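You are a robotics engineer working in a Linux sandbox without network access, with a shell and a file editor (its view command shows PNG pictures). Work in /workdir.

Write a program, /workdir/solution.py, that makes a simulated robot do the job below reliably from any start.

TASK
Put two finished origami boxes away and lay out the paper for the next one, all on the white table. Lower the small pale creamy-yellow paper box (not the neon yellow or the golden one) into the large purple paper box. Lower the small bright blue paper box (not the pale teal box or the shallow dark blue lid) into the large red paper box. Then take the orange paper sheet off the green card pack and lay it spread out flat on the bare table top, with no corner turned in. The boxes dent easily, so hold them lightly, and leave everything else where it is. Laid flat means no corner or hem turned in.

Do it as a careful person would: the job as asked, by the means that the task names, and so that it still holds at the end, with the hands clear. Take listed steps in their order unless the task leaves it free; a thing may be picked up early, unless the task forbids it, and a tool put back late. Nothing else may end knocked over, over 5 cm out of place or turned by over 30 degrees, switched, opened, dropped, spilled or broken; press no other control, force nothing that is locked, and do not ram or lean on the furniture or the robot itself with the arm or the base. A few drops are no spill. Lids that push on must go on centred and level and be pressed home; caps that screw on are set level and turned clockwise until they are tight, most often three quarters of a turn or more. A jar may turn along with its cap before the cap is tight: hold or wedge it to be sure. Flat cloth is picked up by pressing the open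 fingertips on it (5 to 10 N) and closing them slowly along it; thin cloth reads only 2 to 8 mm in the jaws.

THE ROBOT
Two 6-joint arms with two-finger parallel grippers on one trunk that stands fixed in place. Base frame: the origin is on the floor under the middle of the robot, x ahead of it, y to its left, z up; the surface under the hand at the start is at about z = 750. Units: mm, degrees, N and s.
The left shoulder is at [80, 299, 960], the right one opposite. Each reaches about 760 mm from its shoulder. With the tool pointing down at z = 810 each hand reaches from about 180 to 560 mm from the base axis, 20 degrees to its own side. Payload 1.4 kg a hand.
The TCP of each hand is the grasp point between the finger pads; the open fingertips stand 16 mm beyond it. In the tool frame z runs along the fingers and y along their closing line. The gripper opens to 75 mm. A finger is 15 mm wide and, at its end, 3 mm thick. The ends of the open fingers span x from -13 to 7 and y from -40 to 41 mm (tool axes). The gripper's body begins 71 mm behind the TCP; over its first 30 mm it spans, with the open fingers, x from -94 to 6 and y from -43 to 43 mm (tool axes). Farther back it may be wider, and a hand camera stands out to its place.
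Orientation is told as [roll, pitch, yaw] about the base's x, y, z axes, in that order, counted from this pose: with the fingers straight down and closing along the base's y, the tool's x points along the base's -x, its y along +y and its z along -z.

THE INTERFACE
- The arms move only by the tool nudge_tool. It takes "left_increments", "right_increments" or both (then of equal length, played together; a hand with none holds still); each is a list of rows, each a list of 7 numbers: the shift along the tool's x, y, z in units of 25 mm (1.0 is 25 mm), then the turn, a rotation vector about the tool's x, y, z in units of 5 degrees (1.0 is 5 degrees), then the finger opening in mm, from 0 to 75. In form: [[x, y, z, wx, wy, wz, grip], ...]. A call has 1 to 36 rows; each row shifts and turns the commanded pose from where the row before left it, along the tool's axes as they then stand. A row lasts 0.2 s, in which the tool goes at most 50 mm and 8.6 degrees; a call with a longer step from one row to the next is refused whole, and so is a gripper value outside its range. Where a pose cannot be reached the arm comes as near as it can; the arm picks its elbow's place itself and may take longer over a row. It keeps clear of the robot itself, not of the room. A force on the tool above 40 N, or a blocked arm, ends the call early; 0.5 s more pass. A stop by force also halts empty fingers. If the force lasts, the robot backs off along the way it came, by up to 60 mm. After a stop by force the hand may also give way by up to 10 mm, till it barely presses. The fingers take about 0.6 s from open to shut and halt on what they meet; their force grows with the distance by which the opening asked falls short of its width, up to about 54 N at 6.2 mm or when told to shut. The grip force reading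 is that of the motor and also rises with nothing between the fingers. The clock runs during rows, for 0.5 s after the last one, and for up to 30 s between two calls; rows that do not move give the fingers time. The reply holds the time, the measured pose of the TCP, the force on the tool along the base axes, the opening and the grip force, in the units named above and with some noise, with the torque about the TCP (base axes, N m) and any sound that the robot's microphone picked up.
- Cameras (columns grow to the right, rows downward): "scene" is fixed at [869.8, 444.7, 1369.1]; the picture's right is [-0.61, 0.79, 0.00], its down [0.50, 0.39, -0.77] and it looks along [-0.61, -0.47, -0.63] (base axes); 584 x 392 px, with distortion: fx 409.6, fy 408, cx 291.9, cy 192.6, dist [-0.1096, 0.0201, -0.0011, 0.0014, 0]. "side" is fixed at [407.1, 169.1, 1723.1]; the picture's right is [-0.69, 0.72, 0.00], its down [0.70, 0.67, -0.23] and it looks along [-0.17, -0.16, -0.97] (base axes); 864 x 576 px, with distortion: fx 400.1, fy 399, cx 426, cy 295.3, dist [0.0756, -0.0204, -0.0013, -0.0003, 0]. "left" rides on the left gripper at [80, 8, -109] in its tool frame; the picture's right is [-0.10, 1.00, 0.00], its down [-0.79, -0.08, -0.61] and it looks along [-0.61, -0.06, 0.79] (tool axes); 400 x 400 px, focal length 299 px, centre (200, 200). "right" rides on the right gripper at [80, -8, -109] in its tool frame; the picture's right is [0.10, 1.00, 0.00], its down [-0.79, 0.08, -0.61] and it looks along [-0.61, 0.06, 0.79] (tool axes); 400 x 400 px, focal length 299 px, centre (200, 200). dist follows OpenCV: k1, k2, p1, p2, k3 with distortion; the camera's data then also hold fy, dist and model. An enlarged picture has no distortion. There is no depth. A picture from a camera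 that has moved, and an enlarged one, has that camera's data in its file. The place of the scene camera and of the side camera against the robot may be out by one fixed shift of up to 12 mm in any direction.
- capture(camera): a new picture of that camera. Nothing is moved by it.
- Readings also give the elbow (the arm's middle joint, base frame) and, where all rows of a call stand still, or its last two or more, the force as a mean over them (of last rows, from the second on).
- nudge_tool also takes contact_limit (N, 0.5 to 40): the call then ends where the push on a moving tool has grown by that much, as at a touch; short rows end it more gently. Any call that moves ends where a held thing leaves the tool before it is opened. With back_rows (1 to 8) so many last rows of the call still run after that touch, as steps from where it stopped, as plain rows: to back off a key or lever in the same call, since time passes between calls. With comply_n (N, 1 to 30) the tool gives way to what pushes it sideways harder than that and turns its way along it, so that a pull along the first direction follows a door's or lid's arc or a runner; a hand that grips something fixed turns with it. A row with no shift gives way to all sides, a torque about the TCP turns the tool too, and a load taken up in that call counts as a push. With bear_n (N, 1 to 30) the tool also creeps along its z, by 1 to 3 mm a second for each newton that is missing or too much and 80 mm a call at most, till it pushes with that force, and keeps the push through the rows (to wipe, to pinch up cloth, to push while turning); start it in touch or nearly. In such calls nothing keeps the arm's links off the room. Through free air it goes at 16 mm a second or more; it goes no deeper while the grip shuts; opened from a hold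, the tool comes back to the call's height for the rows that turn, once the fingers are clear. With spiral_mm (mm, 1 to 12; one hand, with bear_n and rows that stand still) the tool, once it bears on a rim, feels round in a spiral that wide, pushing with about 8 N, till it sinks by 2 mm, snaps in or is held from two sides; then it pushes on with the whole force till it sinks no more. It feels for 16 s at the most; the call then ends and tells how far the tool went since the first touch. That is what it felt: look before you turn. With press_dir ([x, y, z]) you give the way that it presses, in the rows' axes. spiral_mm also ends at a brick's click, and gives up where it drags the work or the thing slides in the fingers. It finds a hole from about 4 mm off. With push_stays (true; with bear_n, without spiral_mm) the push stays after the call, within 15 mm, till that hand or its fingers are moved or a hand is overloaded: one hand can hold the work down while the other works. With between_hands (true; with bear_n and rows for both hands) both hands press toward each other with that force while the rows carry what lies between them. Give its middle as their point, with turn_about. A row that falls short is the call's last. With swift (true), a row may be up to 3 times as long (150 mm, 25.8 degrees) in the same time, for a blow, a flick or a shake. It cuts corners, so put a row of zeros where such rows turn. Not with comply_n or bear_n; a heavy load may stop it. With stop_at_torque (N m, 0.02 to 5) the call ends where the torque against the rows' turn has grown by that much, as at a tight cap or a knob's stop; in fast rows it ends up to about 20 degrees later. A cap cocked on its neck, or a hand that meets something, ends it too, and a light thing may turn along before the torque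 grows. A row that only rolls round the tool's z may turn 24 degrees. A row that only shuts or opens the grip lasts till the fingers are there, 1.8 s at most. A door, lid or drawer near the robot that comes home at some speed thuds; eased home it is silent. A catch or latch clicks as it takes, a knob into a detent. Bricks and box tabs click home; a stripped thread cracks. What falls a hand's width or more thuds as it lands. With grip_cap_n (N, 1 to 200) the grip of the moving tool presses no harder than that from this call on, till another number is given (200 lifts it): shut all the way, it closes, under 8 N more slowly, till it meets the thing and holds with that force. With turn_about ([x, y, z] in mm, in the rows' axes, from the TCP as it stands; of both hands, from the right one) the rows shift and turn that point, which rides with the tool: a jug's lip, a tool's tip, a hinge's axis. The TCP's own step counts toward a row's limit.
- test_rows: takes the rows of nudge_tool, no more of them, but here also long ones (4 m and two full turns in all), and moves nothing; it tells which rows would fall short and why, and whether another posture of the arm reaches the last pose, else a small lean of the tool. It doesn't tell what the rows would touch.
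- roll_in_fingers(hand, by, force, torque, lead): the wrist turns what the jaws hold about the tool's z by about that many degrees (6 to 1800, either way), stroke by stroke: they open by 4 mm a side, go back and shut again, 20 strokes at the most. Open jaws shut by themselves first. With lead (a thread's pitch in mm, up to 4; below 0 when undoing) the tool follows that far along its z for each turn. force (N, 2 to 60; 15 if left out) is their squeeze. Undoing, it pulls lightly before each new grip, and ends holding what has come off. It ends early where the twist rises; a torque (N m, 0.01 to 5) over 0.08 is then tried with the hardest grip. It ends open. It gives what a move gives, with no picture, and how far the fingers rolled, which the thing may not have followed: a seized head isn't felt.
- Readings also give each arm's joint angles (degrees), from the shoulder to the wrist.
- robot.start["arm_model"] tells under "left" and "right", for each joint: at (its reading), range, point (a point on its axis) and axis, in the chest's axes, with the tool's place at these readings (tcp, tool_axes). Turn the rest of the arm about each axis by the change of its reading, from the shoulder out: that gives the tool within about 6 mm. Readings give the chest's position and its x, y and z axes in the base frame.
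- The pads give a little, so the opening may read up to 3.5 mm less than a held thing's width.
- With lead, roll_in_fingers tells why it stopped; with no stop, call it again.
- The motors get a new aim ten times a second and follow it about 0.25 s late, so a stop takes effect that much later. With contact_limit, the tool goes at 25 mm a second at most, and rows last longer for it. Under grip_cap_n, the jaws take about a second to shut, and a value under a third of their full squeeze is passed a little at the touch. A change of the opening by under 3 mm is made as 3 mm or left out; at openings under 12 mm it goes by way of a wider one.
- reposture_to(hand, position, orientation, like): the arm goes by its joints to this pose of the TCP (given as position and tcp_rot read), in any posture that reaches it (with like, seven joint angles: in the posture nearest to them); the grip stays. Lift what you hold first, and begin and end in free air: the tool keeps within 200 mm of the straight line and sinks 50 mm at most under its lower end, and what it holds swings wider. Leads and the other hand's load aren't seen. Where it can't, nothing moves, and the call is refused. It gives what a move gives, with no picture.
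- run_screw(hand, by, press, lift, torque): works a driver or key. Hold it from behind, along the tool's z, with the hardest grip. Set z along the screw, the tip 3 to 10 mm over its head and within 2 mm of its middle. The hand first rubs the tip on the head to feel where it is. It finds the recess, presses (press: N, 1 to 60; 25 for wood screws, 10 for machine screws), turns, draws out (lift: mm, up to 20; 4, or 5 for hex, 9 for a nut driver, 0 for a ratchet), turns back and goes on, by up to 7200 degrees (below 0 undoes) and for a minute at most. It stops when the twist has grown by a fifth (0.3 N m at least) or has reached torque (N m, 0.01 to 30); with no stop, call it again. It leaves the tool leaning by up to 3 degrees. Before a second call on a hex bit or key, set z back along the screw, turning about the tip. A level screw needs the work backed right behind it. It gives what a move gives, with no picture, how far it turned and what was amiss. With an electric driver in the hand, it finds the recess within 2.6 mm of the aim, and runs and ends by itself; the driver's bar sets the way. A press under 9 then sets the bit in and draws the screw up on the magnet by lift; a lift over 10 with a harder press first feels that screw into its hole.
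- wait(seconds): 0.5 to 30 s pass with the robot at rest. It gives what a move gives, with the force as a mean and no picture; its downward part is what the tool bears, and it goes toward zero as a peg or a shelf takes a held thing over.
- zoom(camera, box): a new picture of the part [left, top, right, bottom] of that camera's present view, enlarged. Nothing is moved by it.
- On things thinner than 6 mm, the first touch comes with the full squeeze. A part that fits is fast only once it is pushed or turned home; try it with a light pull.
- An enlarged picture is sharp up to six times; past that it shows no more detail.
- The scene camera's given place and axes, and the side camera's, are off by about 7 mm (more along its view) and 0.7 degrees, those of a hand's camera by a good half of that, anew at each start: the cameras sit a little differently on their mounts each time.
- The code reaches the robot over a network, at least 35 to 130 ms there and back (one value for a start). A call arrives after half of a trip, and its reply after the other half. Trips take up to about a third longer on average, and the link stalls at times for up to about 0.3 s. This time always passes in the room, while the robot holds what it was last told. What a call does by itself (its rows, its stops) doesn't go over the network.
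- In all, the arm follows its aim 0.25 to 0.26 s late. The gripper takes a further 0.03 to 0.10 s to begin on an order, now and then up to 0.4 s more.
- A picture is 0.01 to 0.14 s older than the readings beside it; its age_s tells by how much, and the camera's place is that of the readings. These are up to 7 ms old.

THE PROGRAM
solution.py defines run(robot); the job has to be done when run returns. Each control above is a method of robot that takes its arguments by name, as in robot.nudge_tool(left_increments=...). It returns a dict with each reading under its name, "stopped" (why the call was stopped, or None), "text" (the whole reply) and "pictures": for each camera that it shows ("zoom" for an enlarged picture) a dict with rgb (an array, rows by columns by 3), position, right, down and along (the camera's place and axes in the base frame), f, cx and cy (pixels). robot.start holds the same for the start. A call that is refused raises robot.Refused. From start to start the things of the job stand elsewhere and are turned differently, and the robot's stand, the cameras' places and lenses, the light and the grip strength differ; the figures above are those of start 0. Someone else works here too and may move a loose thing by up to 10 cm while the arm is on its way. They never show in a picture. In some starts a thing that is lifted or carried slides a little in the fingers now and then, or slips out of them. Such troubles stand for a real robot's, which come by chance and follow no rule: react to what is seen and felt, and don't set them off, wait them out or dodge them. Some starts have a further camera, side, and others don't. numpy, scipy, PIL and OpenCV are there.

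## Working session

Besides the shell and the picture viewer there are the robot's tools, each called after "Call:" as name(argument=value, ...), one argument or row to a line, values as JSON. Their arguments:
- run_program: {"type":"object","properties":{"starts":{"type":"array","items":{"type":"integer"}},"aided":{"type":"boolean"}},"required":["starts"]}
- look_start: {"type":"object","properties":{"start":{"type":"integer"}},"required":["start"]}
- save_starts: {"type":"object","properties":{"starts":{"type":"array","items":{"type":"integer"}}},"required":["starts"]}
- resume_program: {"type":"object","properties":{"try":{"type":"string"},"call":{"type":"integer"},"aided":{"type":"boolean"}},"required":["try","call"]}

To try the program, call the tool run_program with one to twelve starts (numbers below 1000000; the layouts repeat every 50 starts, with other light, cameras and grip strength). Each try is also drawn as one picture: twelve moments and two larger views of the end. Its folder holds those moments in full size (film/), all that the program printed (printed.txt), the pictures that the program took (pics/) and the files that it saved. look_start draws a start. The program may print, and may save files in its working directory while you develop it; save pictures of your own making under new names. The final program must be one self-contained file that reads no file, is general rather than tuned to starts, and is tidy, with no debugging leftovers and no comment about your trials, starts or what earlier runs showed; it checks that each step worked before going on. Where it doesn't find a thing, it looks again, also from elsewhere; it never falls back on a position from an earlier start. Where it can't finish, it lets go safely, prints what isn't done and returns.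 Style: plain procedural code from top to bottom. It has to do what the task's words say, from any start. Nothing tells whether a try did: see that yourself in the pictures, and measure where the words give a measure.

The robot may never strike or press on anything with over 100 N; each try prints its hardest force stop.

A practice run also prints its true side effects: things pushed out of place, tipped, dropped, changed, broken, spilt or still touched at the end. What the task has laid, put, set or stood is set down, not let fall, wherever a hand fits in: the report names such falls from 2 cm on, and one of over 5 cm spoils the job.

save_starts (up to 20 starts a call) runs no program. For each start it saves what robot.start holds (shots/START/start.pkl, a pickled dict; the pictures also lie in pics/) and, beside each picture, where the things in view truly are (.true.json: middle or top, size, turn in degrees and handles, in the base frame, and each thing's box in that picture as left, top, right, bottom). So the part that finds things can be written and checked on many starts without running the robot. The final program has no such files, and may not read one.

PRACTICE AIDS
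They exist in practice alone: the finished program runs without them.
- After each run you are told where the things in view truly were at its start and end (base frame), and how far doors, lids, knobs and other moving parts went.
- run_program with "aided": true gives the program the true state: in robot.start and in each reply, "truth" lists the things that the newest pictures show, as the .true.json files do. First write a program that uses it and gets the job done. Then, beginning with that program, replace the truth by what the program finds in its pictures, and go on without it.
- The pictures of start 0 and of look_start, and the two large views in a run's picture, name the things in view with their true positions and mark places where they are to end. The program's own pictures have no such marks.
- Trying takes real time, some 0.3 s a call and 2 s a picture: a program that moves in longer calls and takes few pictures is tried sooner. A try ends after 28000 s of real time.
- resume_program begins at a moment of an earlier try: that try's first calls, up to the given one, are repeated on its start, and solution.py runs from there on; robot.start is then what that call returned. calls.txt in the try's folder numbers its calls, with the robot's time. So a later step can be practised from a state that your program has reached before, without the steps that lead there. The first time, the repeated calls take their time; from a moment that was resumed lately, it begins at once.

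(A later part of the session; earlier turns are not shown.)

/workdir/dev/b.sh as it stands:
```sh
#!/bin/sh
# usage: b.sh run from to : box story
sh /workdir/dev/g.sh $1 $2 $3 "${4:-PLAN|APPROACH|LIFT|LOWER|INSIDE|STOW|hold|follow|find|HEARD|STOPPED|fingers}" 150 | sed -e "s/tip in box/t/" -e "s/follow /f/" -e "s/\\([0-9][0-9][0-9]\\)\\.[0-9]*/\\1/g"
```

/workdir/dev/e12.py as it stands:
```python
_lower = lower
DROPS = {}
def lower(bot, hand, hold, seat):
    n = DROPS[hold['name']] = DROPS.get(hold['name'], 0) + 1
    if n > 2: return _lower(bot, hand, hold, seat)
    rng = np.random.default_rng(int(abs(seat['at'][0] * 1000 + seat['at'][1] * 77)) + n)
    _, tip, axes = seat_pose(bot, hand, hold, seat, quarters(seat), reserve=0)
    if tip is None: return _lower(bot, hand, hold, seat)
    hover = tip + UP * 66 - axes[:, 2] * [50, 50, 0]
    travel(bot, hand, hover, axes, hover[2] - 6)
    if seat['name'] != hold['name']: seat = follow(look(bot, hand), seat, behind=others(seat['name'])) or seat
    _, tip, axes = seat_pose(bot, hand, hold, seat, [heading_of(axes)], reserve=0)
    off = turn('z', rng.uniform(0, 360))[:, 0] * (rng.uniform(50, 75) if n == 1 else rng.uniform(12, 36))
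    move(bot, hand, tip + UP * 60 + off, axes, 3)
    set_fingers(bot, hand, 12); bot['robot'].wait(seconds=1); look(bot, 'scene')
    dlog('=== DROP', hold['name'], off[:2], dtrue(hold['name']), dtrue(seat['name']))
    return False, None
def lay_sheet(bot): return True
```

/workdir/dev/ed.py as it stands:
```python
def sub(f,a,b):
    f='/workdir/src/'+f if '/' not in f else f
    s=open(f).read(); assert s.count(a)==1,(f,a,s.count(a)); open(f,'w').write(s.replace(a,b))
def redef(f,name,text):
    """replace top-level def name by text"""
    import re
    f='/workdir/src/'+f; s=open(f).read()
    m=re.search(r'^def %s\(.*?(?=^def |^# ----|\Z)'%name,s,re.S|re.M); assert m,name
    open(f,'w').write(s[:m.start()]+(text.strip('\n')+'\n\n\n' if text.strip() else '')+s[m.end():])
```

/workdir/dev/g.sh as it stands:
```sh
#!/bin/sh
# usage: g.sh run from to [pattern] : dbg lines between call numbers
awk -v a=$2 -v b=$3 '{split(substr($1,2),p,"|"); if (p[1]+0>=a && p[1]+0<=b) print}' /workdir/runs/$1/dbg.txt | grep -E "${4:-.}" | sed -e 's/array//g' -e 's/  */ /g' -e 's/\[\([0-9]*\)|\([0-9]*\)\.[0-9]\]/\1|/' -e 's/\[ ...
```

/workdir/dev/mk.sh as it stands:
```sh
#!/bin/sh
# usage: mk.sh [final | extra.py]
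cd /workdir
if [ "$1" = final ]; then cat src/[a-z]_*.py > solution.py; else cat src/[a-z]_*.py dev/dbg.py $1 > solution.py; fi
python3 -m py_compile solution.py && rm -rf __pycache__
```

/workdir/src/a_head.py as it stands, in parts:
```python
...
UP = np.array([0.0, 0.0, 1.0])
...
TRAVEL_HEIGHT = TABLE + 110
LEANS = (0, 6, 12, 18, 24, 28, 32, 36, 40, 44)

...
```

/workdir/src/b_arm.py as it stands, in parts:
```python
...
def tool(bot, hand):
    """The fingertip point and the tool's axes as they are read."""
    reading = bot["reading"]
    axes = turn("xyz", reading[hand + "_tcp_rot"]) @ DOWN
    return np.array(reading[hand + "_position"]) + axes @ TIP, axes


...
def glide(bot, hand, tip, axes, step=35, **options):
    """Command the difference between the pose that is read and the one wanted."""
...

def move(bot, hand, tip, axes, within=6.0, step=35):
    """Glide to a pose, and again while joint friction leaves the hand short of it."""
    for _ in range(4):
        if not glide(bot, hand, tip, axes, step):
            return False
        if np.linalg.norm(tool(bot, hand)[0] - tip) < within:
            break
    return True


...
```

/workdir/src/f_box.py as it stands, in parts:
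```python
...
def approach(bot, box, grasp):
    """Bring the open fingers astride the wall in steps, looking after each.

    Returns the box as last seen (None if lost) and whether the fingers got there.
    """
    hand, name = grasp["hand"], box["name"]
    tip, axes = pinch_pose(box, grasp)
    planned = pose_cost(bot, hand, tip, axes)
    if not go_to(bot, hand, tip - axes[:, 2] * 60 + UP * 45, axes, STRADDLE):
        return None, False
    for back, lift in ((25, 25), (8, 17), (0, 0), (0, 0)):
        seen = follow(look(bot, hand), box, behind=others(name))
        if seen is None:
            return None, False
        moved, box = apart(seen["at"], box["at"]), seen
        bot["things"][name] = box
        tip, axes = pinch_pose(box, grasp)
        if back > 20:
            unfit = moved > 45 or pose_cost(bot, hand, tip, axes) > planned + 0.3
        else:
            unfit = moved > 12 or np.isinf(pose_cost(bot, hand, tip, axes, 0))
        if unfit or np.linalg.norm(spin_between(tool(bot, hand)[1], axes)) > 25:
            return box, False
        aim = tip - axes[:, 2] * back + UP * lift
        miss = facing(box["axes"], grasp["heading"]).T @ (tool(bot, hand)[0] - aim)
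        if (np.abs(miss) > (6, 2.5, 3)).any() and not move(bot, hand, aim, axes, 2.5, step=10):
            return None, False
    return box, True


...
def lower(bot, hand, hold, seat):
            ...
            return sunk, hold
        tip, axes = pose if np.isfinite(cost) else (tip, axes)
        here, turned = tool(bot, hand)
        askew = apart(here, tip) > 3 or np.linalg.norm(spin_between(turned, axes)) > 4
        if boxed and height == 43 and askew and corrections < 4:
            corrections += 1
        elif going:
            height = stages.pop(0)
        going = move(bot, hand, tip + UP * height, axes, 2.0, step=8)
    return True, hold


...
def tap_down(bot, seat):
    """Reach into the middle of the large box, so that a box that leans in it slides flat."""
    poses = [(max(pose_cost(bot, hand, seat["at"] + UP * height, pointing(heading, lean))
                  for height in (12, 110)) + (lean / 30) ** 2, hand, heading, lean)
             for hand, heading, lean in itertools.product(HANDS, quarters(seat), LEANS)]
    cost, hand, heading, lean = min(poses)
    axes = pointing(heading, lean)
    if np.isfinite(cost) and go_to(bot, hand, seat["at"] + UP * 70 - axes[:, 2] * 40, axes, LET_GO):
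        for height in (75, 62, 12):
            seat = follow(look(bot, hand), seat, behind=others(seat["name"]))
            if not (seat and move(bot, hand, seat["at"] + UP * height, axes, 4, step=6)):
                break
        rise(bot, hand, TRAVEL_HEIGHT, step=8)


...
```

```bash
cd /workdir && cat dev/ed.py && python3 - <<'E'
import sys; sys.path.insert(0,'dev')
from ed import *
redef('b_arm.py','move','''def move(bot, hand, tip, axes, within=6.0, step=35, **options):
    """Glide to a pose, and again while joint friction leaves the hand short of it."""
    for _ in range(4):
        if not glide(bot, hand, tip, axes, step, **options):
            return False
        if np.linalg.norm(tool(bot, hand)[0] - tip) < within:
            break
    return True
''')
sub('a_head.py','''LEANS = (''','''GENTLY = {"contact_limit": 8}
LEANS = (''')
sub('f_box.py','''        if (np.abs(miss) > (6, 2.5, 3)).any() and not move(bot, hand, aim, axes, 2.5, step=10):
            return None, False''','''        if (np.abs(miss) > (6, 2.5, 3)).any():
            if not move(bot, hand, aim, axes, 2.5, step=10, **({} if back else GENTLY)):
                return None, False''')
sub('f_box.py','''going = move(bot, hand, tip + UP * height, axes, 2.0, step=8)''','''going = move(bot, hand, tip + UP * height, axes, 2.0, step=8, **({} if height > 40 else GENTLY))''')
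sub('f_box.py','''axes, 4, step=6)):''','''axes, 4, step=3, contact_limit=4)):''')
E
grep -n "def move" -A9 src/b_arm.py; sh dev/mk.sh dev/e12.py
```

```text
def sub(f,a,b):
    f='/workdir/src/'+f if '/' not in f else f
    s=open(f).read(); assert s.count(a)==1,(f,a,s.count(a)); open(f,'w').write(s.replace(a,b))
def redef(f,name,text):
    """replace top-level def name by text"""
    import re
    f='/workdir/src/'+f; s=open(f).read()
    m=re.search(r'^def %s\(.*?(?=^def |^# ----|\Z)'%name,s,re.S|re.M); assert m,name
    open(f,'w').write(s[:m.start()]+(text.strip('\n')+'\n\n\n' if text.strip() else '')+s[m.end():])
124:def move(bot, hand, tip, axes, within=6.0, step=35, **options):
125-    """Glide to a pose, and again while joint friction leaves the hand short of it."""
126-    for _ in range(4):
127-        if not glide(bot, hand, tip, axes, step, **options):
128-            return False
129-        if np.linalg.norm(tool(bot, hand)[0] - tip) < within:
130-            break
131-    return True
132-
133-
```

Call:
run_program(
  starts=[301,302,303,305,307,308],
  aided=true,
)

```text
start 301: the program ran to its end; ended at 587 s after 358 calls; force stops 0; side effects: none; picture: runs/035_start301/film.png
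truly, at the start (base frame, mm): pale yellow paper box middle [652.0, 231.0, 788.0], turned -65.0 degrees; purple large paper box middle [369.0, 316.0, 768.0], turned -97.0 degrees; blue paper box middle [616.0, 233.0, 763.0], turned -64.0 degrees; red large paper box middle [471.0, 191.0, 768.0], turned -146.0 degrees; orange paper sheet middle [410.0, -80.0, 763.0], its own corners [[330.0, -10.0, 763.0], [340.0, -160.0, 763.0], [490.0, -150.0, 763.0], [480.0, 0.0, 763.0]], 100% lying open; white craft table top [540.0, 0.0, 750.0], turned -90.0 degrees; sealed card pack middle [410.0, -80.0, 756.0], turned -90.0 degrees; coat button middle [580.0, 360.0, 752.0], turned -61.0 degrees; coat button middle [555.0, 420.0, 752.0], turned -24.0 degrees; coat button middle [540.0, 500.0, 752.0], turned -19.0 degrees; pale green paper sheet middle [620.0, 0.0, 751.0], its own corners [[548.0, 78.0, 752.0], [542.0, -72.0, 754.0], [691.0, -78.0, 750.0], [698.0, 72.0, 750.0]], 100% lying open; coat button middle [620.0, 410.0, 752.0], turned -77.0 degrees; coat button middle [590.0, 470.0, 752.0], turned -40.0 degrees; coat button middle [660.0, 360.0, 752.0], turned -3.0 degrees
truly, at the end (base frame, mm): pale yellow paper box middle [659.0, 228.0, 788.0], turned -62.0 degrees; purple large paper box middle [369.0, 316.0, 768.0], turned -97.0 degrees; blue paper box middle [616.0, 233.0, 763.0], turned -64.0 degrees; red large paper box middle [471.0, 191.0, 768.0], turned -146.0 degrees; orange paper sheet middle [410.0, -80.0, 763.0], its own corners [[330.0, -10.0, 763.0], [340.0, -160.0, 763.0], [490.0, -150.0, 763.0], [480.0, 0.0, 763.0]], 100% lying open; white craft table top [540.0, 0.0, 750.0], turned -90.0 degrees; coat button middle [540.0, 500.0, 752.0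], turned -19.0 degrees; coat button middle [555.0, 420.0, 752.0], turned -24.0 degrees
 changed by as much as was asked; the commanded pose now lies on the row's line, as far along as the tool got
The left hand: stopped in row 5 (left hand): the force on the tool changed by as much as was asked; the commanded pose now lies on the row's line, as far along as the tool got
Not done: the pale yellow box is not in the purple box.
The left hand: stopped in row 4 (left hand): the force on the tool changed by as much as was asked; the commanded pose now lies on the row's line, as far along as the tool got
The left hand: stopped in row 2 (left hand): the force on the tool changed by as much as was asked; the commanded pose now lies on the row's line, as far along as the tool got
The left hand: stopped in row 3 (left hand): the force on the tool changed by as much as was asked; the commanded pose now lies on the row's line, as far along as the tool got
The left hand: stopped in row 5 (left hand): the force on the tool changed by as much as was asked; the commanded pose now lies on the row's line, as far along as the tool got
The left hand: stopped in row 3 (left hand): the force on the tool changed by as much as was asked; the commanded pose now lies on the row's line, as far along as the tool got
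The left hand: stopped in row 4 (left hand): the force on the tool changed by as much as was asked; the commanded pose now lies on the row's line, as far along as the tool got
The left hand: stopped in row 2 (left hand): the force on the tool changed by as much as was asked; the commanded pose now lies on the row's line, as far along as the tool got
The left hand: stopped in row 5 (left hand): the force on the tool changed by as much as was asked; the commanded pose now lies on the row's line, as far along as the tool got
The left hand: stopped in row 3 (left hand): the force on the tool changed by as much as was asked; the commanded pose now lies on the row's line, as far along as the tool got
The left hand: stopped in row 5 (left hand): the force on the tool changed by as much as was asked; the commanded pose now lies on the row's line, as far along as the tool got
The left hand: stopped in row 4 (left hand): the force on the tool changed by as much as was asked; the commanded pose now lies on the row's line, as far along as the tool got
The left hand: stopped in row 3 (left hand): the force on the tool changed by as much as was asked; the commanded pose now lies on the row's line, as far along as the tool got
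Not done: the blue box is not in the red box.

start 302: the program ran to its end; ended at 320 s after 227 calls; force stops 0; side effects: stored red was pushed out of place; stored red was dropped, not set down; picture: runs/035_start302/film.png
truly, at the start (base frame, mm): pale yellow paper box middle [602.0, 231.0, 788.0], turned -65.0 degrees; purple large paper box middle [384.0, 279.0, 768.0], turned 120.0 degrees; blue paper box middle [566.0, 233.0, 763.0], turned -64.0 degrees; red large paper box middle [283.0, 149.0, 768.0], turned 63.0 degrees; orange paper sheet middle [360.0, -80.0, 763.0], its own corners [[280.0, -10.0, 763.0], [290.0, -160.0, 763.0], [440.0, -150.0, 763.0], [430.0, 0.0, 763.0]], 100% lying open; white craft table top [490.0, 0.0, 750.0], turned -90.0 degrees; sealed card pack middle [360.0, -80.0, 756.0], turned -90.0 degrees; coat button middle [530.0, 360.0, 752.0], turned -61.0 degrees; coat button middle [505.0, 420.0, 752.0], turned -24.0 degrees; pale green paper sheet middle [570.0, 0.0, 751.0], its own corners [[498.0, 78.0, 752.0], [492.0, -72.0, 754.0], [641.0, -78.0, 750.0], [648.0, 72.0, 750.0]], 100% lying open; coat button middle [490.0, 500.0, 752.0], turned -19.0 degrees; coat button middle [570.0, 410.0, 752.0], turned -77.0 degrees; coat button middle [540.0, 470.0, 752.0], turned -40.0 degrees; coat button middle [610.0, 360.0, 752.0], turned -3.0 degrees
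truly, at the end (base frame, mm): pale yellow paper box middle [460.0, 298.0, 777.0], turned -49.0 degrees; purple large paper box middle [384.0, 279.0, 768.0], turned 120.0 degrees; blue paper box middle [380.0, 148.0, 764.0], turned -27.0 degrees; red large paper box middle [384.0, 142.0, 768.0], turned 65.0 degrees; orange paper sheet middle [360.0, -80.0, 763.0], its own corners [[280.0, -10.0, 763.0], [290.0, -160.0, 763.0], [440.0, -150.0, 763.0], [430.0, 0.0, 763.0]], 100% lying open; white craft table top [490.0, 0.0, 750.0], turned -90.0 degrees; coat button middle [490.0, 500.0, 752.0], turned -19.0 degrees; coat button middle [505.0, 420.0, 752.0], turned -24.0 degrees; coat button middle [530.0, 360.0, 752.0], turned -61.0 degrees; coat button middle [540.0, 470.0, 752.0], turned -40.0 degrees; eraser middle [530.0, 560.0, 756.0], turned -70.0 degrees; coat button middle [570.0, 410.0, 752.0], turned -77.0 degrees
The pale yellow box is no longer in the fingers.
Not done: the pale yellow box is not in the purple box.
The blue box is no longer in the fingers.
The blue box is no longer in the fingers.

start 303: the program ran to its end; ended at 433 s after 277 calls; force stops 0; side effects: box pale yellow was dropped, not set down; picture: runs/035_start303/film.png
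truly, at the start (base frame, mm): pale yellow paper box middle [589.0, -262.0, 788.0], turned -110.0 degrees; purple large paper box middle [479.0, -173.0, 768.0], turned -62.0 degrees; blue paper box middle [565.0, -235.0, 763.0], turned -109.0 degrees; red large paper box middle [351.0, 12.0, 768.0], turned 136.0 degrees; orange paper sheet middle [198.0, -311.0, 763.0], its own corners [[191.0, -205.0, 763.0], [92.0, -319.0, 763.0], [205.0, -417.0, 763.0], [304.0, -304.0, 763.0]], 100% lying open; white craft table top [346.0, -346.0, 750.0], turned -135.0 degrees; sealed card pack middle [198.0, -311.0, 756.0], turned -135.0 degrees; pale green paper sheet middle [403.0, -403.0, 751.0], its own corners [[407.0, -297.0, 752.0], [297.0, -398.0, 754.0], [398.0, -509.0, 750.0], [509.0, -407.0, 750.0]], 100% lying open; golden yellow paper box middle [440.0, -557.0, 763.0], turned -180.0 degrees; bone folder middle [194.0, -626.0, 753.0], turned -51.0 degrees; pale teal paper box middle [546.0, -459.0, 788.0], turned -93.0 degrees; green paper box middle [514.0, -489.0, 763.0], turned -166.0 degrees; hot pink paper box middle [571.0, -416.0, 763.0], turned -152.0 degrees; neon yellow paper box middle [606.0, -307.0, 763.0], turned -107.0 degrees; coat button middle [629.0, -120.0, 752.0], turned -106.0 degrees; coat button middle [654.0, -60.0, 752.0], turned -69.0 degrees
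truly, at the end (base frame, mm): pale yellow paper box middle [489.0, -180.0, 779.0], turned -62.0 degrees; purple large paper box middle [479.0, -173.0, 768.0], turned -62.0 degrees; blue paper box middle [323.0, 14.0, 799.0], turned -44.0 degrees; red large paper box middle [351.0, 12.0, 768.0], turned 136.0 degrees; orange paper sheet middle [198.0, -311.0, 763.0], its own corners [[191.0, -205.0, 763.0], [92.0, -319.0, 763.0], [205.0, -417.0, 763.0], [304.0, -304.0, 763.0]], 100% lying open; white craft table top [346.0, -346.0, 750.0], turned -135.0 degrees; sealed card pack middle [198.0, -311.0, 756.0], turned -135.0 degrees; pale green paper sheet middle [403.0, -403.0, 751.0], its own corners [[407.0, -297.0, 752.0], [297.0, -398.0, 754.0], [398.0, -509.0, 750.0], [509.0, -407.0, 750.0]], 100% lying open; bone folder middle [194.0, -626.0, 753.0], turned -51.0 degrees; golden yellow paper box middle [440.0, -557.0, 763.0], turned -180.0 degrees; pale teal paper box middle [546.0, -459.0, 788.0], turned -93.0 degrees; green paper box middle [514.0, -489.0, 763.0], turned -166.0 degrees; hot pink paper box middle [571.0, -416.0, 763.0], turned -152.0 degrees; rubber stamp middle [283.0, -778.0, 789.0], turned -125.0 degrees
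The right hand: stopped in row 2 (right hand): the force on the tool changed by as much as was asked; the commanded pose now lies on the row's line, as far along as the tool got
The right hand: stopped in row 3 (right hand): the force on the tool changed by as much as was asked; the commanded pose now lies on the row's line, as far along as the tool got
The pale yellow box is no longer in the fingers.
The right hand: stopped in row 2 (right hand): the force on the tool changed by as much as was asked; the commanded pose now lies on the row's line, as far along as the tool got
The right hand: stopped in row 1 (right hand): the held thing left the tool; the commanded pose is now the measured one
The pale yellow box is no longer in the fingers.
The right hand: stopped in row 3 (right hand): the force on the tool changed by as much as was asked; the commanded pose now lies on the row's line, as far along as the tool got
The right hand: stopped in row 7 (right hand): the force on the tool changed by as much as was asked; the commanded pose now lies on the row's line, as far along as the tool got
Not done: the pale yellow box is not in the purple box.
The blue box is no longer in the fingers.
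The blue box is no longer in the fingers.
The left hand: stopped in row 5 (left hand): the force on the tool changed by as much as was asked; the commanded pose now lies on the row's line, as far along as the tool got
The left hand: stopped in row 4 (left hand): the force on the tool changed by as much as was asked; the commanded pose now lies on the row's line, as far along as the tool got
Not done: the blue box is not in the red box.

start 305: the program ran to its end; ended at 811 s after 411 calls; force stops 1, the hardest at 40 N; side effects: box blue broken; picture: runs/035_start305/film.png
truly, at the start (base frame, mm): pale yellow paper box middle [624.0, -297.0, 788.0], turned -110.0 degrees; purple large paper box middle [660.0, 17.0, 768.0], turned -11.0 degrees; blue paper box middle [600.0, -271.0, 763.0], turned -109.0 degrees; red large paper box middle [455.0, -37.0, 768.0], turned -178.0 degrees; orange paper sheet middle [233.0, -346.0, 763.0], its own corners [[226.0, -241.0, 763.0], [128.0, -354.0, 763.0], [241.0, -452.0, 763.0], [339.0, -339.0, 763.0]], 100% lying open; white craft table top [382.0, -382.0, 750.0], turned -135.0 degrees; sealed card pack middle [233.0, -346.0, 756.0], turned -135.0 degrees; pale green paper sheet middle [438.0, -438.0, 751.0], its own corners [[443.0, -332.0, 752.0], [332.0, -434.0, 754.0], [434.0, -544.0, 750.0], [544.0, -443.0, 750.0]], 100% lying open; pale teal paper box middle [582.0, -494.0, 788.0], turned -93.0 degrees; green paper box middle [549.0, -524.0, 763.0], turned -166.0 degrees; golden yellow paper box middle [476.0, -592.0, 763.0], turned -180.0 degrees
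truly, at the end (base frame, mm): pale yellow paper box middle [628.0, 16.0, 779.0], turned -12.0 degrees; purple large paper box middle [638.0, 18.0, 768.0], turned -13.0 degrees; blue paper box middle [557.0, -47.0, 770.0], turned -85.0 degrees; red large paper box middle [455.0, -37.0, 768.0], turned -178.0 degrees; orange paper sheet middle [233.0, -346.0, 763.0], its own corners [[226.0, -241.0, 763.0], [128.0, -354.0, 763.0], [241.0, -452.0, 763.0], [339.0, -339.0, 763.0]], 100% lying open; white craft table top [382.0, -382.0, 750.0], turned -135.0 degrees; sealed card pack middle [233.0, -346.0, 756.0], turned -135.0 degrees; pale green paper sheet middle [438.0, -438.0, 751.0], its own corners [[443.0, -332.0, 752.0], [332.0, -434.0, 754.0], [434.0, -544.0, 750.0], [544.0, -443.0, 750.0]], 100% lying open; bone folder middle [230.0, -661.0, 753.0], turned -51.0 degrees; golden yellow paper box middle [476.0, -592.0, 763.0], turned -180.0 degrees; green paper box middle [549.0, -524.0, 763.0], turned -166.0 degrees; pale teal paper box middle [582.0, -494.0, 788.0], turned -93.0 degrees
 asked; the commanded pose now lies on the row's line, as far along as the tool got
The right hand: stopped in row 5 (right hand): the force on the tool changed by as much as was asked; the commanded pose now lies on the row's line, as far along as the tool got
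The right hand: stopped in row 3 (right hand): the force on the tool changed by as much as was asked; the commanded pose now lies on the row's line, as far along as the tool got
The right hand: stopped in row 6 (right hand): the force on the tool changed by as much as was asked; the commanded pose now lies on the row's line, as far along as the tool got
The pale yellow box is no longer in the fingers.
The left hand: stopped in row 2 (left hand): the force on the tool changed by as much as was asked; the commanded pose now lies on the row's line, as far along as the tool got
The left hand: stopped in row 14 (left hand): the force on the tool passed its limit at 40 N (the readings are from after the stop); the commanded pose is now the measured one
The pale yellow box is no longer in the fingers.
The left hand: stopped in row 3 (left hand): the force on the tool changed by as much as was asked; the commanded pose now lies on the row's line, as far along as the tool got
The left hand: stopped in row 4 (left hand): the force on the tool changed by as much as was asked; the commanded pose now lies on the row's line, as far along as the tool got
Not done: the pale yellow box is not in the purple box.
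The right hand: stopped in row 2 (right hand): the force on the tool changed by as much as was asked; the commanded pose now lies on the row's line, as far along as the tool got
The right hand: stopped in row 3 (right hand): the force on the tool changed by as much as was asked; the commanded pose now lies on the row's line, as far along as the tool got
The blue box is no longer in the fingers.
The right hand: stopped in row 3 (right hand): the force on the tool changed by as much as was asked; the commanded pose now lies on the row's line, as far along as the tool got
The right hand: stopped in row 3 (right hand): the force on the tool changed by as much as was asked; the commanded pose now lies on the row's line, as far along as the tool got
The right hand: stopped in row 4 (right hand): the force on the tool changed by as much as was asked; the commanded pose now lies on the row's line, as far along as the tool got
No arm can bring the blue box to the red one.
Not done: the blue box is not in the red box.

start 307: the program ran to its end; ended at 531 s after 312 calls; force stops 0; side effects: box blue broken; box pale yellow was dropped, not set down; box blue was dropped, not set down; picture: runs/035_start307/film.png
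truly, at the start (base frame, mm): pale yellow paper box middle [589.0, -262.0, 788.0], turned -110.0 degrees; purple large paper box middle [413.0, 59.0, 768.0], turned -118.0 degrees; blue paper box middle [565.0, -235.0, 763.0], turned -109.0 degrees; red large paper box middle [429.0, -103.0, 768.0], turned -64.0 degrees; orange paper sheet middle [198.0, -311.0, 763.0], its own corners [[191.0, -205.0, 763.0], [92.0, -319.0, 763.0], [205.0, -417.0, 763.0], [304.0, -304.0, 763.0]], 100% lying open; white craft table top [346.0, -346.0, 750.0], turned -135.0 degrees; sealed card pack middle [198.0, -311.0, 756.0], turned -135.0 degrees; pale green paper sheet middle [403.0, -403.0, 751.0], its own corners [[407.0, -297.0, 752.0], [297.0, -398.0, 754.0], [398.0, -509.0, 750.0], [509.0, -407.0, 750.0]], 100% lying open; pale teal paper box middle [546.0, -459.0, 788.0], turned -93.0 degrees; golden yellow paper box middle [440.0, -557.0, 763.0], turned -180.0 degrees; green paper box middle [514.0, -489.0, 763.0], turned -166.0 degrees; hot pink paper box middle [571.0, -416.0, 763.0], turned -152.0 degrees; bone folder middle [194.0, -626.0, 753.0], turned -51.0 degrees; neon yellow paper box middle [606.0, -307.0, 763.0], turned -107.0 degrees; coat button middle [629.0, -120.0, 752.0], turned -106.0 degrees
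truly, at the end (base frame, mm): pale yellow paper box middle [346.0, 10.0, 777.0], turned -29.0 degrees; purple large paper box middle [413.0, 59.0, 768.0], turned -118.0 degrees; blue paper box middle [350.0, -127.0, 772.0], turned -160.0 degrees; red large paper box middle [429.0, -103.0, 768.0], turned -64.0 degrees; orange paper sheet middle [198.0, -311.0, 763.0], its own corners [[191.0, -205.0, 763.0], [92.0, -319.0, 763.0], [205.0, -417.0, 763.0], [304.0, -304.0, 763.0]], 100% lying open; white craft table top [346.0, -346.0, 750.0], turned -135.0 degrees; sealed card pack middle [198.0, -311.0, 756.0], turned -135.0 degrees; pale green paper sheet middle [403.0, -403.0, 751.0], its own corners [[407.0, -297.0, 752.0], [297.0, -398.0, 754.0], [398.0, -509.0, 750.0], [509.0, -407.0, 750.0]], 100% lying open; bone folder middle [194.0, -626.0, 753.0], turned -51.0 degrees; golden yellow paper box middle [440.0, -557.0, 763.0], turned -180.0 degrees; green paper box middle [514.0, -489.0, 763.0], turned -166.0 degrees; pale teal paper box middle [546.0, -459.0, 788.0], turned -93.0 degrees; hot pink paper box middle [571.0, -416.0, 763.0], turned -152.0 degrees; rubber stamp middle [283.0, -778.0, 789.0], turned -125.0 degrees
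The right hand: stopped in row 5 (right hand): the force on the tool changed by as much as was asked; the commanded pose now lies on the row's line, as far along as the tool got
The pale yellow box is no longer in the fingers.
Not done: the pale yellow box is not in the purple box.
The right hand: stopped in row 3 (right hand): the force on the tool changed by as much as was asked; the commanded pose now lies on the row's line, as far along as the tool got
The right hand: stopped in row 3 (right hand): the force on the tool changed by as much as was asked; the commanded pose now lies on the row's line, as far along as the tool got
The blue box is no longer in the fingers.
The right hand: stopped in row 5 (right hand): the force on the tool changed by as much as was asked; the commanded pose now lies on the row's line, as far along as the tool got
The right hand: stopped in row 5 (right hand): the force on the tool changed by as much as was asked; the commanded pose now lies on the row's line, as far along as the tool got
The right hand: stopped in row 5 (right hand): the force on the tool changed by as much as was asked; the commanded pose now lies on the row's line, as far along as the tool got
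The right hand: stopped in row 5 (right hand): the force on the tool changed by as much as was asked; the commanded pose now lies on the row's line, as far along as the tool got
The right hand: stopped in row 5 (right hand): the force on the tool changed by as much as was asked; the commanded pose now lies on the row's line, as far along as the tool got
The right hand: stopped in row 5 (right hand): the force on the tool changed by as much as was asked; the commanded pose now lies on the row's line, as far along as the tool got
The right hand: stopped in row 4 (right hand): the force on the tool changed by as much as was asked; the commanded pose now lies on the row's line, as far along as the tool got
The right hand: stopped in row 3 (right hand): the force on the tool changed by as much as was asked; the commanded pose now lies on the row's line, as far along as the tool got
The right hand: stopped in row 5 (right hand): the force on the tool changed by as much as was asked; the commanded pose now lies on the row's line, as far along as the tool got
Not done: the blue box is not in the red box.

start 308: the program ran to its end; ended at 579 s after 362 calls; force stops 0; side effects: box pale yellow was dropped, not set down; picture: runs/035_start308/film.png
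truly, at the start (base frame, mm): pale yellow paper box middle [652.0, 231.0, 788.0], turned -65.0 degrees; purple large paper box middle [320.0, 408.0, 768.0], turned -8.0 degrees; blue paper box middle [616.0, 233.0, 763.0], turned -64.0 degrees; red large paper box middle [441.0, 251.0, 768.0], turned 147.0 degrees; orange paper sheet middle [410.0, -80.0, 763.0], its own corners [[330.0, -10.0, 763.0], [340.0, -160.0, 763.0], [490.0, -150.0, 763.0], [480.0, 0.0, 763.0]], 100% lying open; white craft table top [540.0, 0.0, 750.0], turned -90.0 degrees; sealed card pack middle [410.0, -80.0, 756.0], turned -90.0 degrees; coat button middle [555.0, 420.0, 752.0], turned -24.0 degrees; coat button middle [580.0, 360.0, 752.0], turned -61.0 degrees; coat button middle [540.0, 500.0, 752.0], turned -19.0 degrees; pale green paper sheet middle [620.0, 0.0, 751.0], its own corners [[548.0, 78.0, 752.0], [542.0, -72.0, 754.0], [691.0, -78.0, 750.0], [698.0, 72.0, 750.0]], 100% lying open; coat button middle [590.0, 470.0, 752.0], turned -40.0 degrees; coat button middle [620.0, 410.0, 752.0], turned -77.0 degrees
truly, at the end (base frame, mm): purple large paper box middle [320.0, 408.0, 768.0], turned -8.0 degrees; blue paper box middle [616.0, 233.0, 763.0], turned -64.0 degrees; red large paper box middle [441.0, 251.0, 768.0], turned 147.0 degrees; orange paper sheet middle [410.0, -80.0, 763.0], its own corners [[330.0, -10.0, 763.0], [340.0, -160.0, 763.0], [490.0, -150.0, 763.0], [480.0, 0.0, 763.0]], 100% lying open; white craft table top [540.0, 0.0, 750.0], turned -90.0 degrees; coat button middle [540.0, 500.0, 752.0], turned -19.0 degrees; coat button middle [555.0, 420.0, 752.0], turned -24.0 degrees
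The left hand: stopped in row 4 (left hand): the force on the tool changed by as much as was asked; the commanded pose now lies on the row's line, as far along as the tool got
The pale yellow box is no longer in the fingers.
The pale yellow box is nowhere to be seen.
Not done: the pale yellow box is not in the purple box.
The left hand: stopped in row 3 (left hand): the force on the tool changed by as much as was asked; the commanded pose now lies on the row's line, as far along as the tool got
The left hand: stopped in row 3 (left hand): the force on the tool changed by as much as was asked; the commanded pose now lies on the row's line, as far along as the tool got
The left hand: stopped in row 2 (left hand): the force on the tool changed by as much as was asked; the commanded pose now lies on the row's line, as far along as the tool got
The left hand: stopped in row 4 (left hand): the force on the tool changed by as much as was asked; the commanded pose now lies on the row's line, as far along as the tool got
The left hand: stopped in row 2 (left hand): the force on the tool changed by as much as was asked; the commanded pose now lies on the row's line, as far along as the tool got
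The left hand: stopped in row 5 (left hand): the force on the tool changed by as much as was asked; the commanded pose now lies on the row's line, as far along as the tool got
The left hand: stopped in row 4 (left hand): the force on the tool changed by as much as was asked; the commanded pose now lies on the row's line, as far along as the tool got
The left hand: stopped in row 2 (left hand): the force on the tool changed by as much as was asked; the commanded pose now lies on the row's line, as far along as the tool got
The left hand: stopped in row 3 (left hand): the force on the tool changed by as much as was asked; the commanded pose now lies on the row's line, as far along as the tool got
The left hand: stopped in row 3 (left hand): the force on the tool changed by as much as was asked; the commanded pose now lies on the row's line, as far along as the tool got
The left hand: stopped in row 5 (left hand): the force on the tool changed by as much as was asked; the commanded pose now lies on the row's line, as far along as the tool got
The left hand: stopped in row 2 (left hand): the force on the tool changed by as much as was asked; the commanded pose now lies on the row's line, as far along as the tool got
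Not done: the blue box is not in the red box.
```

```bash
cd /workdir && python3 - <<'E'
import sys; sys.path.insert(0,'dev')
from ed import *
redef('b_arm.py','move','''def move(bot, hand, tip, axes, within=6.0, step=35):
    """Glide to a pose, and again while joint friction leaves the hand short of it."""
    for _ in range(4):
        if not glide(bot, hand, tip, axes, step):
            return False
        if np.linalg.norm(tool(bot, hand)[0] - tip) < within:
            break
    return True
''')
sub('a_head.py','''GENTLY = {"contact_limit": 8}
''','')
sub('f_box.py','''        if (np.abs(miss) > (6, 2.5, 3)).any():
            if not move(bot, hand, aim, axes, 2.5, step=10, **({} if back else GENTLY)):
                return None, False''','''        if (np.abs(miss) > (6, 2.5, 3)).any() and not move(bot, hand, aim, axes, 2.5, step=10):
            return None, False''')
sub('f_box.py','''going = move(bot, hand, tip + UP * height, axes, 2.0, step=8, **({} if height > 40 else GENTLY))''','''going = move(bot, hand, tip + UP * height, axes, 2.0, step=8)''')
sub('f_box.py','''axes, 4, step=3, contact_limit=4)):''','''axes, 4, step=6)):''')
E
for s in 302 308; do echo == $s; sh dev/b.sh 035_start$s 0 230 "DROP|TAP|STOW|PLAN|LIFT|LOWER|find" | cut -c1-150 | head -40; done
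```

```text
== 302
4| find purple [387 284 752] yaw 29 up [-0.1 0.] m 0.94 s 0.97 TRUE [384, 279] yaw 30 tilt 0 z [750, 786]
4| find py [601 233 766] yaw 25 up [-0. -0.1] m 0.94 s 0.98 TRUE [602, 231] yaw 25 tilt 0 z [775, 801]
4| PLAN py left h 25 side 1 lean 24 cost 0.24 ('purple', ([387, 284 , 752]))
25| LIFT ok
32| === DROP py [51.6 -8.1] TRUE [443, 281] yaw 39 tilt 36 z [761, 820] TRUE [384, 279] yaw 30 tilt 0 z [750, 786]
41| STOWED False False TRUE [460, 298] yaw 41 tilt 90 z [749, 805]
41| find py [463 304 763] yaw -19 up [0.1 -0.] m 0.77 s 0.79 TRUE [460, 298] yaw 41 tilt 90 z [749, 805]
41| PLAN py left h 71 side -1 lean 0 cost 0.00 ('purple', ([387, 284, 751]))
48| STOWED False False TRUE [460, 298] yaw 41 tilt 90 z [749, 805]
48| find py [464 303 764] yaw -19 up [0.2 -0.] m 0.77 s 0.79 TRUE [460, 298] yaw 41 tilt 90 z [749, 805]
48| PLAN py left h 71 side -1 lean 0 cost 0.00 ('purple', ([387, 284, 751]))
57| STOWED False False TRUE [460, 298] yaw 41 tilt 90 z [749, 805]
57| find py [463 304 764] yaw -19 up [0.1 -0.] m 0.76 s 0.79 TRUE [460, 298] yaw 41 tilt 90 z [749, 805]
57| PLAN py left h 71 side -1 lean 0 cost 0.00 ('purple', ([387, 284, 751]))
66| STOWED False False TRUE [460, 298] yaw 41 tilt 90 z [749, 805]
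66| find py [464 303 764] yaw -19 up [0.2 -0.] m 0.77 s 0.79 TRUE [460, 298] yaw 41 tilt 90 z [749, 805]
66| PLAN py left h 71 side -1 lean 0 cost 0.00 ('purple', ([387, 284, 751]))
75| STOWED False False TRUE [460, 298] yaw 41 tilt 90 z [749, 805]
75| find py [464 304 764] yaw -19 up [0.2 -0.] m 0.78 s 0.79 TRUE [460, 298] yaw 41 tilt 90 z [749, 805]
75| PLAN py left h 71 side -1 lean 0 cost 0.00 ('purple', ([387, 284, 751]))
84| STOWED False False TRUE [460, 298] yaw 41 tilt 90 z [749, 805]
84| find py [464 303 764] yaw -19 up [0.2 -0.] m 0.77 s 0.79 TRUE [460, 298] yaw 41 tilt 90 z [749, 805]
84| PLAN py left h 71 side -1 lean 0 cost 0.00 ('purple', ([387, 284, 752]))
93| STOWED False False TRUE [460, 298] yaw 41 tilt 90 z [749, 805]
93| find py [464 304 764] yaw -20 up [0.2 -0.1] m 0.77 s 0.80 TRUE [460, 298] yaw 41 tilt 90 z [749, 805]
93| PLAN py left h 70 side -1 lean 0 cost 0.00 ('purple', ([387, 284, 751]))
102| STOWED False False TRUE [460, 298] yaw 41 tilt 90 z [749, 805]
102| find py [463 304 764] yaw -20 up [0.2 -0.1] m 0.78 s 0.80 TRUE [460, 298] yaw 41 tilt 90 z [749, 805]
102| PLAN py left h 70 side -1 lean 0 cost 0.00 ('purple', ([387, 284, 751]))
111| STOWED False False TRUE [460, 298] yaw 41 tilt 90 z [749, 805]
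111| find py [463 304 764] yaw -19 up [0.1 -0.] m 0.76 s 0.79 TRUE [460, 298] yaw 41 tilt 90 z [749, 805]
111| PLAN py left h 71 side -1 lean 0 cost 0.00 ('purple', ([387, 284, 752]))
119| STOWED False False TRUE [460, 298] yaw 41 tilt 90 z [749, 805]
119| find py [463 304 763] yaw -19 up [0.1 -0.] m 0.76 s 0.79 TRUE [460, 298] yaw 41 tilt 90 z [749, 805]
119| PLAN py left h 71 side -1 lean 0 cost 0.00 ('purple', ([387, 284, 751]))
128| STOWED False False TRUE [460, 298] yaw 41 tilt 90 z [749, 805]
128| find py [463 304 763] yaw -19 up [0.1 -0.] m 0.76 s 0.79 TRUE [460, 298] yaw 41 tilt 90 z [749, 805]
128| PLAN py left h 71 side -1 lean 0 cost 0.00 ('purple', ([387, 284, 751]))
131| === STOW py False
135| find red [286 156 746] yaw -26 up [-0.1 0.] m 0.93 s 0.97 TRUE [283, 149] yaw -27 tilt 0 z [750, 786]
== 308
4| find purple [331 414 756] yaw -7 up [-0.2 -0.3] m 0.97 s 1.01 TRUE [320, 408] yaw -8 tilt 0 z [750, 786]
4| find py [666 234 760] yaw 24 up [-0. 0.1] m 0.94 s 0.96 TRUE [652, 231] yaw 25 tilt 0 z [775, 801]
4| PLAN py left h 24 side 1 lean 40 cost 0.66 ('purple', ([331, 414, 756]))
19| find py [666 235 761] yaw 25 up [-0. 0.1] m 0.95 s 0.97 TRUE [652, 231] yaw 25 tilt 0 z [775, 801]
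19| PLAN py left h 25 side 1 lean 40 cost 0.66 ('purple', ([332 , 414, 757]))
33| LIFT ok
39| === DROP py [-46.4 20.9] TRUE [170, 439] yaw 22 tilt 0 z [0.0, 25.0] TRUE [320, 408] yaw -8 tilt 0 z [750, 786]
48| STOWED False False TRUE [170, 439] yaw 22 tilt 0 z [0.0, 25.0]
102| find py [624 583 762] yaw -19 up [-0. -0.] m 0.74 s 0.22 TRUE [170, 439] yaw 22 tilt 0 z [0.0, 25.0]
102| PLAN py left h 71 side 1 lean 44 cost 1.34 ('purple', ([331, 414, 756]))
112| STOWED False False TRUE [170, 439] yaw 22 tilt 0 z [0.0, 25.0]
165| find None
165| === STOW py False
169| find red [454 257 758] yaw -33 up [-0.1 -0.1] m 0.94 s 0.98 TRUE [441, 251] yaw -33 tilt 0 z [750, 786]
169| find blue [630 240 750] yaw 27 up [0. -0.] m 0.94 s 0.99 TRUE [616, 233] yaw 26 tilt 0 z [750, 775]
169| PLAN blue left h 27 side 1 lean 28 cost 0.39 ('red', ([454, 257, 758]))
183| find blue [630 240 750] yaw 27 up [0. -0.] m 0.93 s 0.99 TRUE [616, 233] yaw 26 tilt 0 z [750, 775]
183| PLAN blue left h 27 side 1 lean 28 cost 0.39 ('red', ([454, 257, 758]))
197| find blue [630 239 750] yaw 27 up [0. -0.] m 0.93 s 0.99 TRUE [616, 233] yaw 26 tilt 0 z [750, 775]
197| PLAN blue left h 27 side 1 lean 28 cost 0.39 ('red', ([454, 257, 758]))
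213| find blue [630 239 749] yaw 27 up [0. -0.] m 0.93 s 0.99 TRUE [616, 233] yaw 26 tilt 0 z [750, 775]
213| PLAN blue left h 27 side 1 lean 28 cost 0.39 ('red', ([454, 257, 758]))
```

```bash
cd /workdir && sh dev/b.sh 035_start302 131 230 "DROP|TAP|STOW|PLAN|LIFT|LOWER|find|follow|hold|INSIDE" | cut -c1-165 | head -50
```

```text
131| f#63 None
131| === STOW py False
135| find red [286 156 746] yaw -26 up [-0.1 0.] m 0.93 s 0.97 TRUE [283, 149] yaw -27 tilt 0 z [750, 786]
135| find blue [565 240 748] yaw 26 up [0.2 -0.2] m 0.91 s 0.98 TRUE [565, 235] yaw 26 tilt 0 z [750, 775]
135| PLAN blue left h 26 side 1 lean 12 cost 0.10 ('red', ([286, 156, 746]))
138| f#66 blue [568 238 744] yaw 24 up [0.7 -1.] m 0.95 s 1.00 TRUE [565, 235] yaw 26 tilt 0 z [750, 775]
141| f#67 blue [567 236 745] yaw 24 up [0.3 -1.6] m 0.96 s 0.99 TRUE [565, 235] yaw 26 tilt 0 z [750, 775]
144| f#68 blue [566 234 746] yaw 24 up [-0.4 -1.8] m 0.96 s 0.93 TRUE [565, 235] yaw 26 tilt 0 z [750, 775]
146| f#69 blue [566 234 747] yaw 24 up [-1.4 -1.8] m 0.95 s 0.86 TRUE [565, 235] yaw 26 tilt 0 z [750, 775]
152| hold #70 t [1.9 27.6 13.4] pitch 11 F 3.0 blue [560 233 817] yaw 23 up [-0.3 -1.7] m 0.96 s 0.87 TRUE [558, 235] yaw 25 tilt 1
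152| LIFT ok
154| f#71 red [287 152 748] yaw -28 up [-0.7 -0.7] m 0.97 s 0.50 TRUE [283, 149] yaw -27 tilt 0 z [750, 786]
159| === DROP blue [-55. 7.] TRUE [218, 170] yaw -25 tilt 0 z [750, 775] TRUE [283, 149] yaw -27 tilt 0 z [750, 786]
167| f#76 red [283 154 756] yaw -27 up [0.2 0.2] m 0.99 s 1.00 TRUE [283, 149] yaw -27 tilt 0 z [750, 786]
167| INSIDE 0.00 -0.056
167| f#76 red [287 155 748] yaw -27 up [-0.8 0.4] m 0.99 s 1.00 TRUE [283, 149] yaw -27 tilt 0 z [750, 786]
167| INSIDE 0.00 -0.036
167| STOWED False False TRUE [218, 170] yaw -25 tilt 0 z [750, 775]
167| find blue [221 176 745] yaw -26 up [-0.1 0.] m 0.92 s 0.91 TRUE [218, 170] yaw -25 tilt 0 z [750, 775]
167| PLAN blue left h 64 side -1 lean 0 cost 3.05 ('red', ([287 , 156 , 746]))
169| f#77 blue [222 176 741] yaw -27 up [-1.1 0.8] m 0.91 s 1.00 TRUE [218, 170] yaw -25 tilt 0 z [750, 775]
171| f#78 blue [220 172 744] yaw -27 up [-2. 1.9] m 0.91 s 0.98 TRUE [218, 170] yaw -25 tilt 0 z [750, 775]
173| f#79 blue [220 170 746] yaw -28 up [-2.3 2.9] m 0.93 s 0.94 TRUE [218, 170] yaw -25 tilt 0 z [750, 775]
175| f#80 blue [220 167 750] yaw -28 up [-1.6 4.4] m 0.97 s 0.87 TRUE [218, 170] yaw -25 tilt 0 z [750, 775]
179| hold #81 t [0. -26. 11.2] pitch 4 F 8.0 blue [222 168 813] yaw -28 up [-2.1 5.9] m 0.97 s 0.88 TRUE [218, 169] yaw -27 tilt 4 
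179| LIFT ok
181| f#82 red [349 133 820] yaw -27 up [-4.1 -5.8] m 0.98 s 0.78 TRUE [346, 132] yaw -25 tilt 4 z [819, 861]
185| === DROP blue [-24.3 26.] TRUE [317, 161] yaw -23 tilt 0 z [750, 775] TRUE [384, 142] yaw -25 tilt 0 z [750, 786]
191| find red [388 148 745] yaw -25 up [-0.1 -0.] m 0.94 s 0.97 TRUE [384, 142] yaw -25 tilt 0 z [750, 786]
193| f#87 red [384 146 756] yaw -25 up [-0. 0.1] m 0.99 s 1.00 TRUE [384, 142] yaw -25 tilt 0 z [750, 786]
193| INSIDE 0.00 -0.049
193| f#87 red [387 148 748] yaw -25 up [-0.2 -0.1] m 0.98 s 1.00 TRUE [384, 142] yaw -25 tilt 0 z [750, 786]
193| INSIDE 0.00 -0.038
193| STOWED False False TRUE [317, 161] yaw -23 tilt 0 z [750, 775]
193| find blue [321 168 745] yaw -23 up [-0.1 0.] m 0.93 s 0.97 TRUE [317, 161] yaw -23 tilt 0 z [750, 775]
193| PLAN blue left h -113 side -1 lean 0 cost 0.00 ('red', ([388, 148, 745]))
195| f#88 blue [324 165 747] yaw -27 up [0.3 -0.2] m 0.93 s 1.00 TRUE [317, 161] yaw -23 tilt 0 z [750, 775]
197| f#89 blue [322 164 748] yaw -27 up [0.2 -0.3] m 0.93 s 0.97 TRUE [317, 161] yaw -23 tilt 0 z [750, 775]
199| f#90 blue [320 162 748] yaw -28 up [0.3 -0.7] m 0.92 s 0.91 TRUE [317, 161] yaw -23 tilt 0 z [750, 775]
201| f#91 blue [320 161 750] yaw -28 up [-0.2 -1.3] m 0.92 s 0.84 TRUE [317, 161] yaw -23 tilt 0 z [750, 775]
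205| hold #92 t [-3.7 -27. 8.2] pitch 3 F 9.3 blue [318 162 814] yaw -26 up [0.3 -3.6] m 0.97 s 0.86 TRUE [314, 161] yaw -24 tilt 2
205| LIFT ok
209| hold #93 t [-11.8 -25.4 8.6] pitch 6 F 7.7 blue [390 152 813] yaw -24 up [1.5 2.3] m 0.97 s 0.81 TRUE [390, 152] yaw -23 tilt 
209| f#93 red [386 145 748] yaw -26 up [-0.9 -2.] m 0.98 s 0.65 TRUE [384, 142] yaw -25 tilt 0 z [750, 786]
212| hold #94 t [-12.2 -25.7 9.1] pitch 5 F 7.4 blue [385 146 801] yaw -26 up [-0.7 -2.6] m 0.97 s 0.82 TRUE [384, 146] yaw -25 til
212| f#94 red [386 143 749] yaw -27 up [-1.3 -2.9] m 0.97 s 0.56 TRUE [384, 142] yaw -25 tilt 0 z [750, 786]
214| hold #95 t [-11.9 -25.5 9.4] pitch 6 F 7.6 blue [384 143 796] yaw -26 up [-0.9 -2.8] m 0.97 s 0.82 TRUE [384, 143] yaw -25 til
214| f#95 red [386 143 749] yaw -26 up [-1.6 -3.3] m 0.97 s 0.50 TRUE [384, 142] yaw -25 tilt 0 z [750, 786]
216| hold #96 t [-11.6 -26. 9.] pitch 6 F 7.5 blue [385 142 773] yaw -27 up [-1.2 -2.5] m 0.99 s 0.81 TRUE [385, 142] yaw -25 tilt 
217| LOWER True held
```

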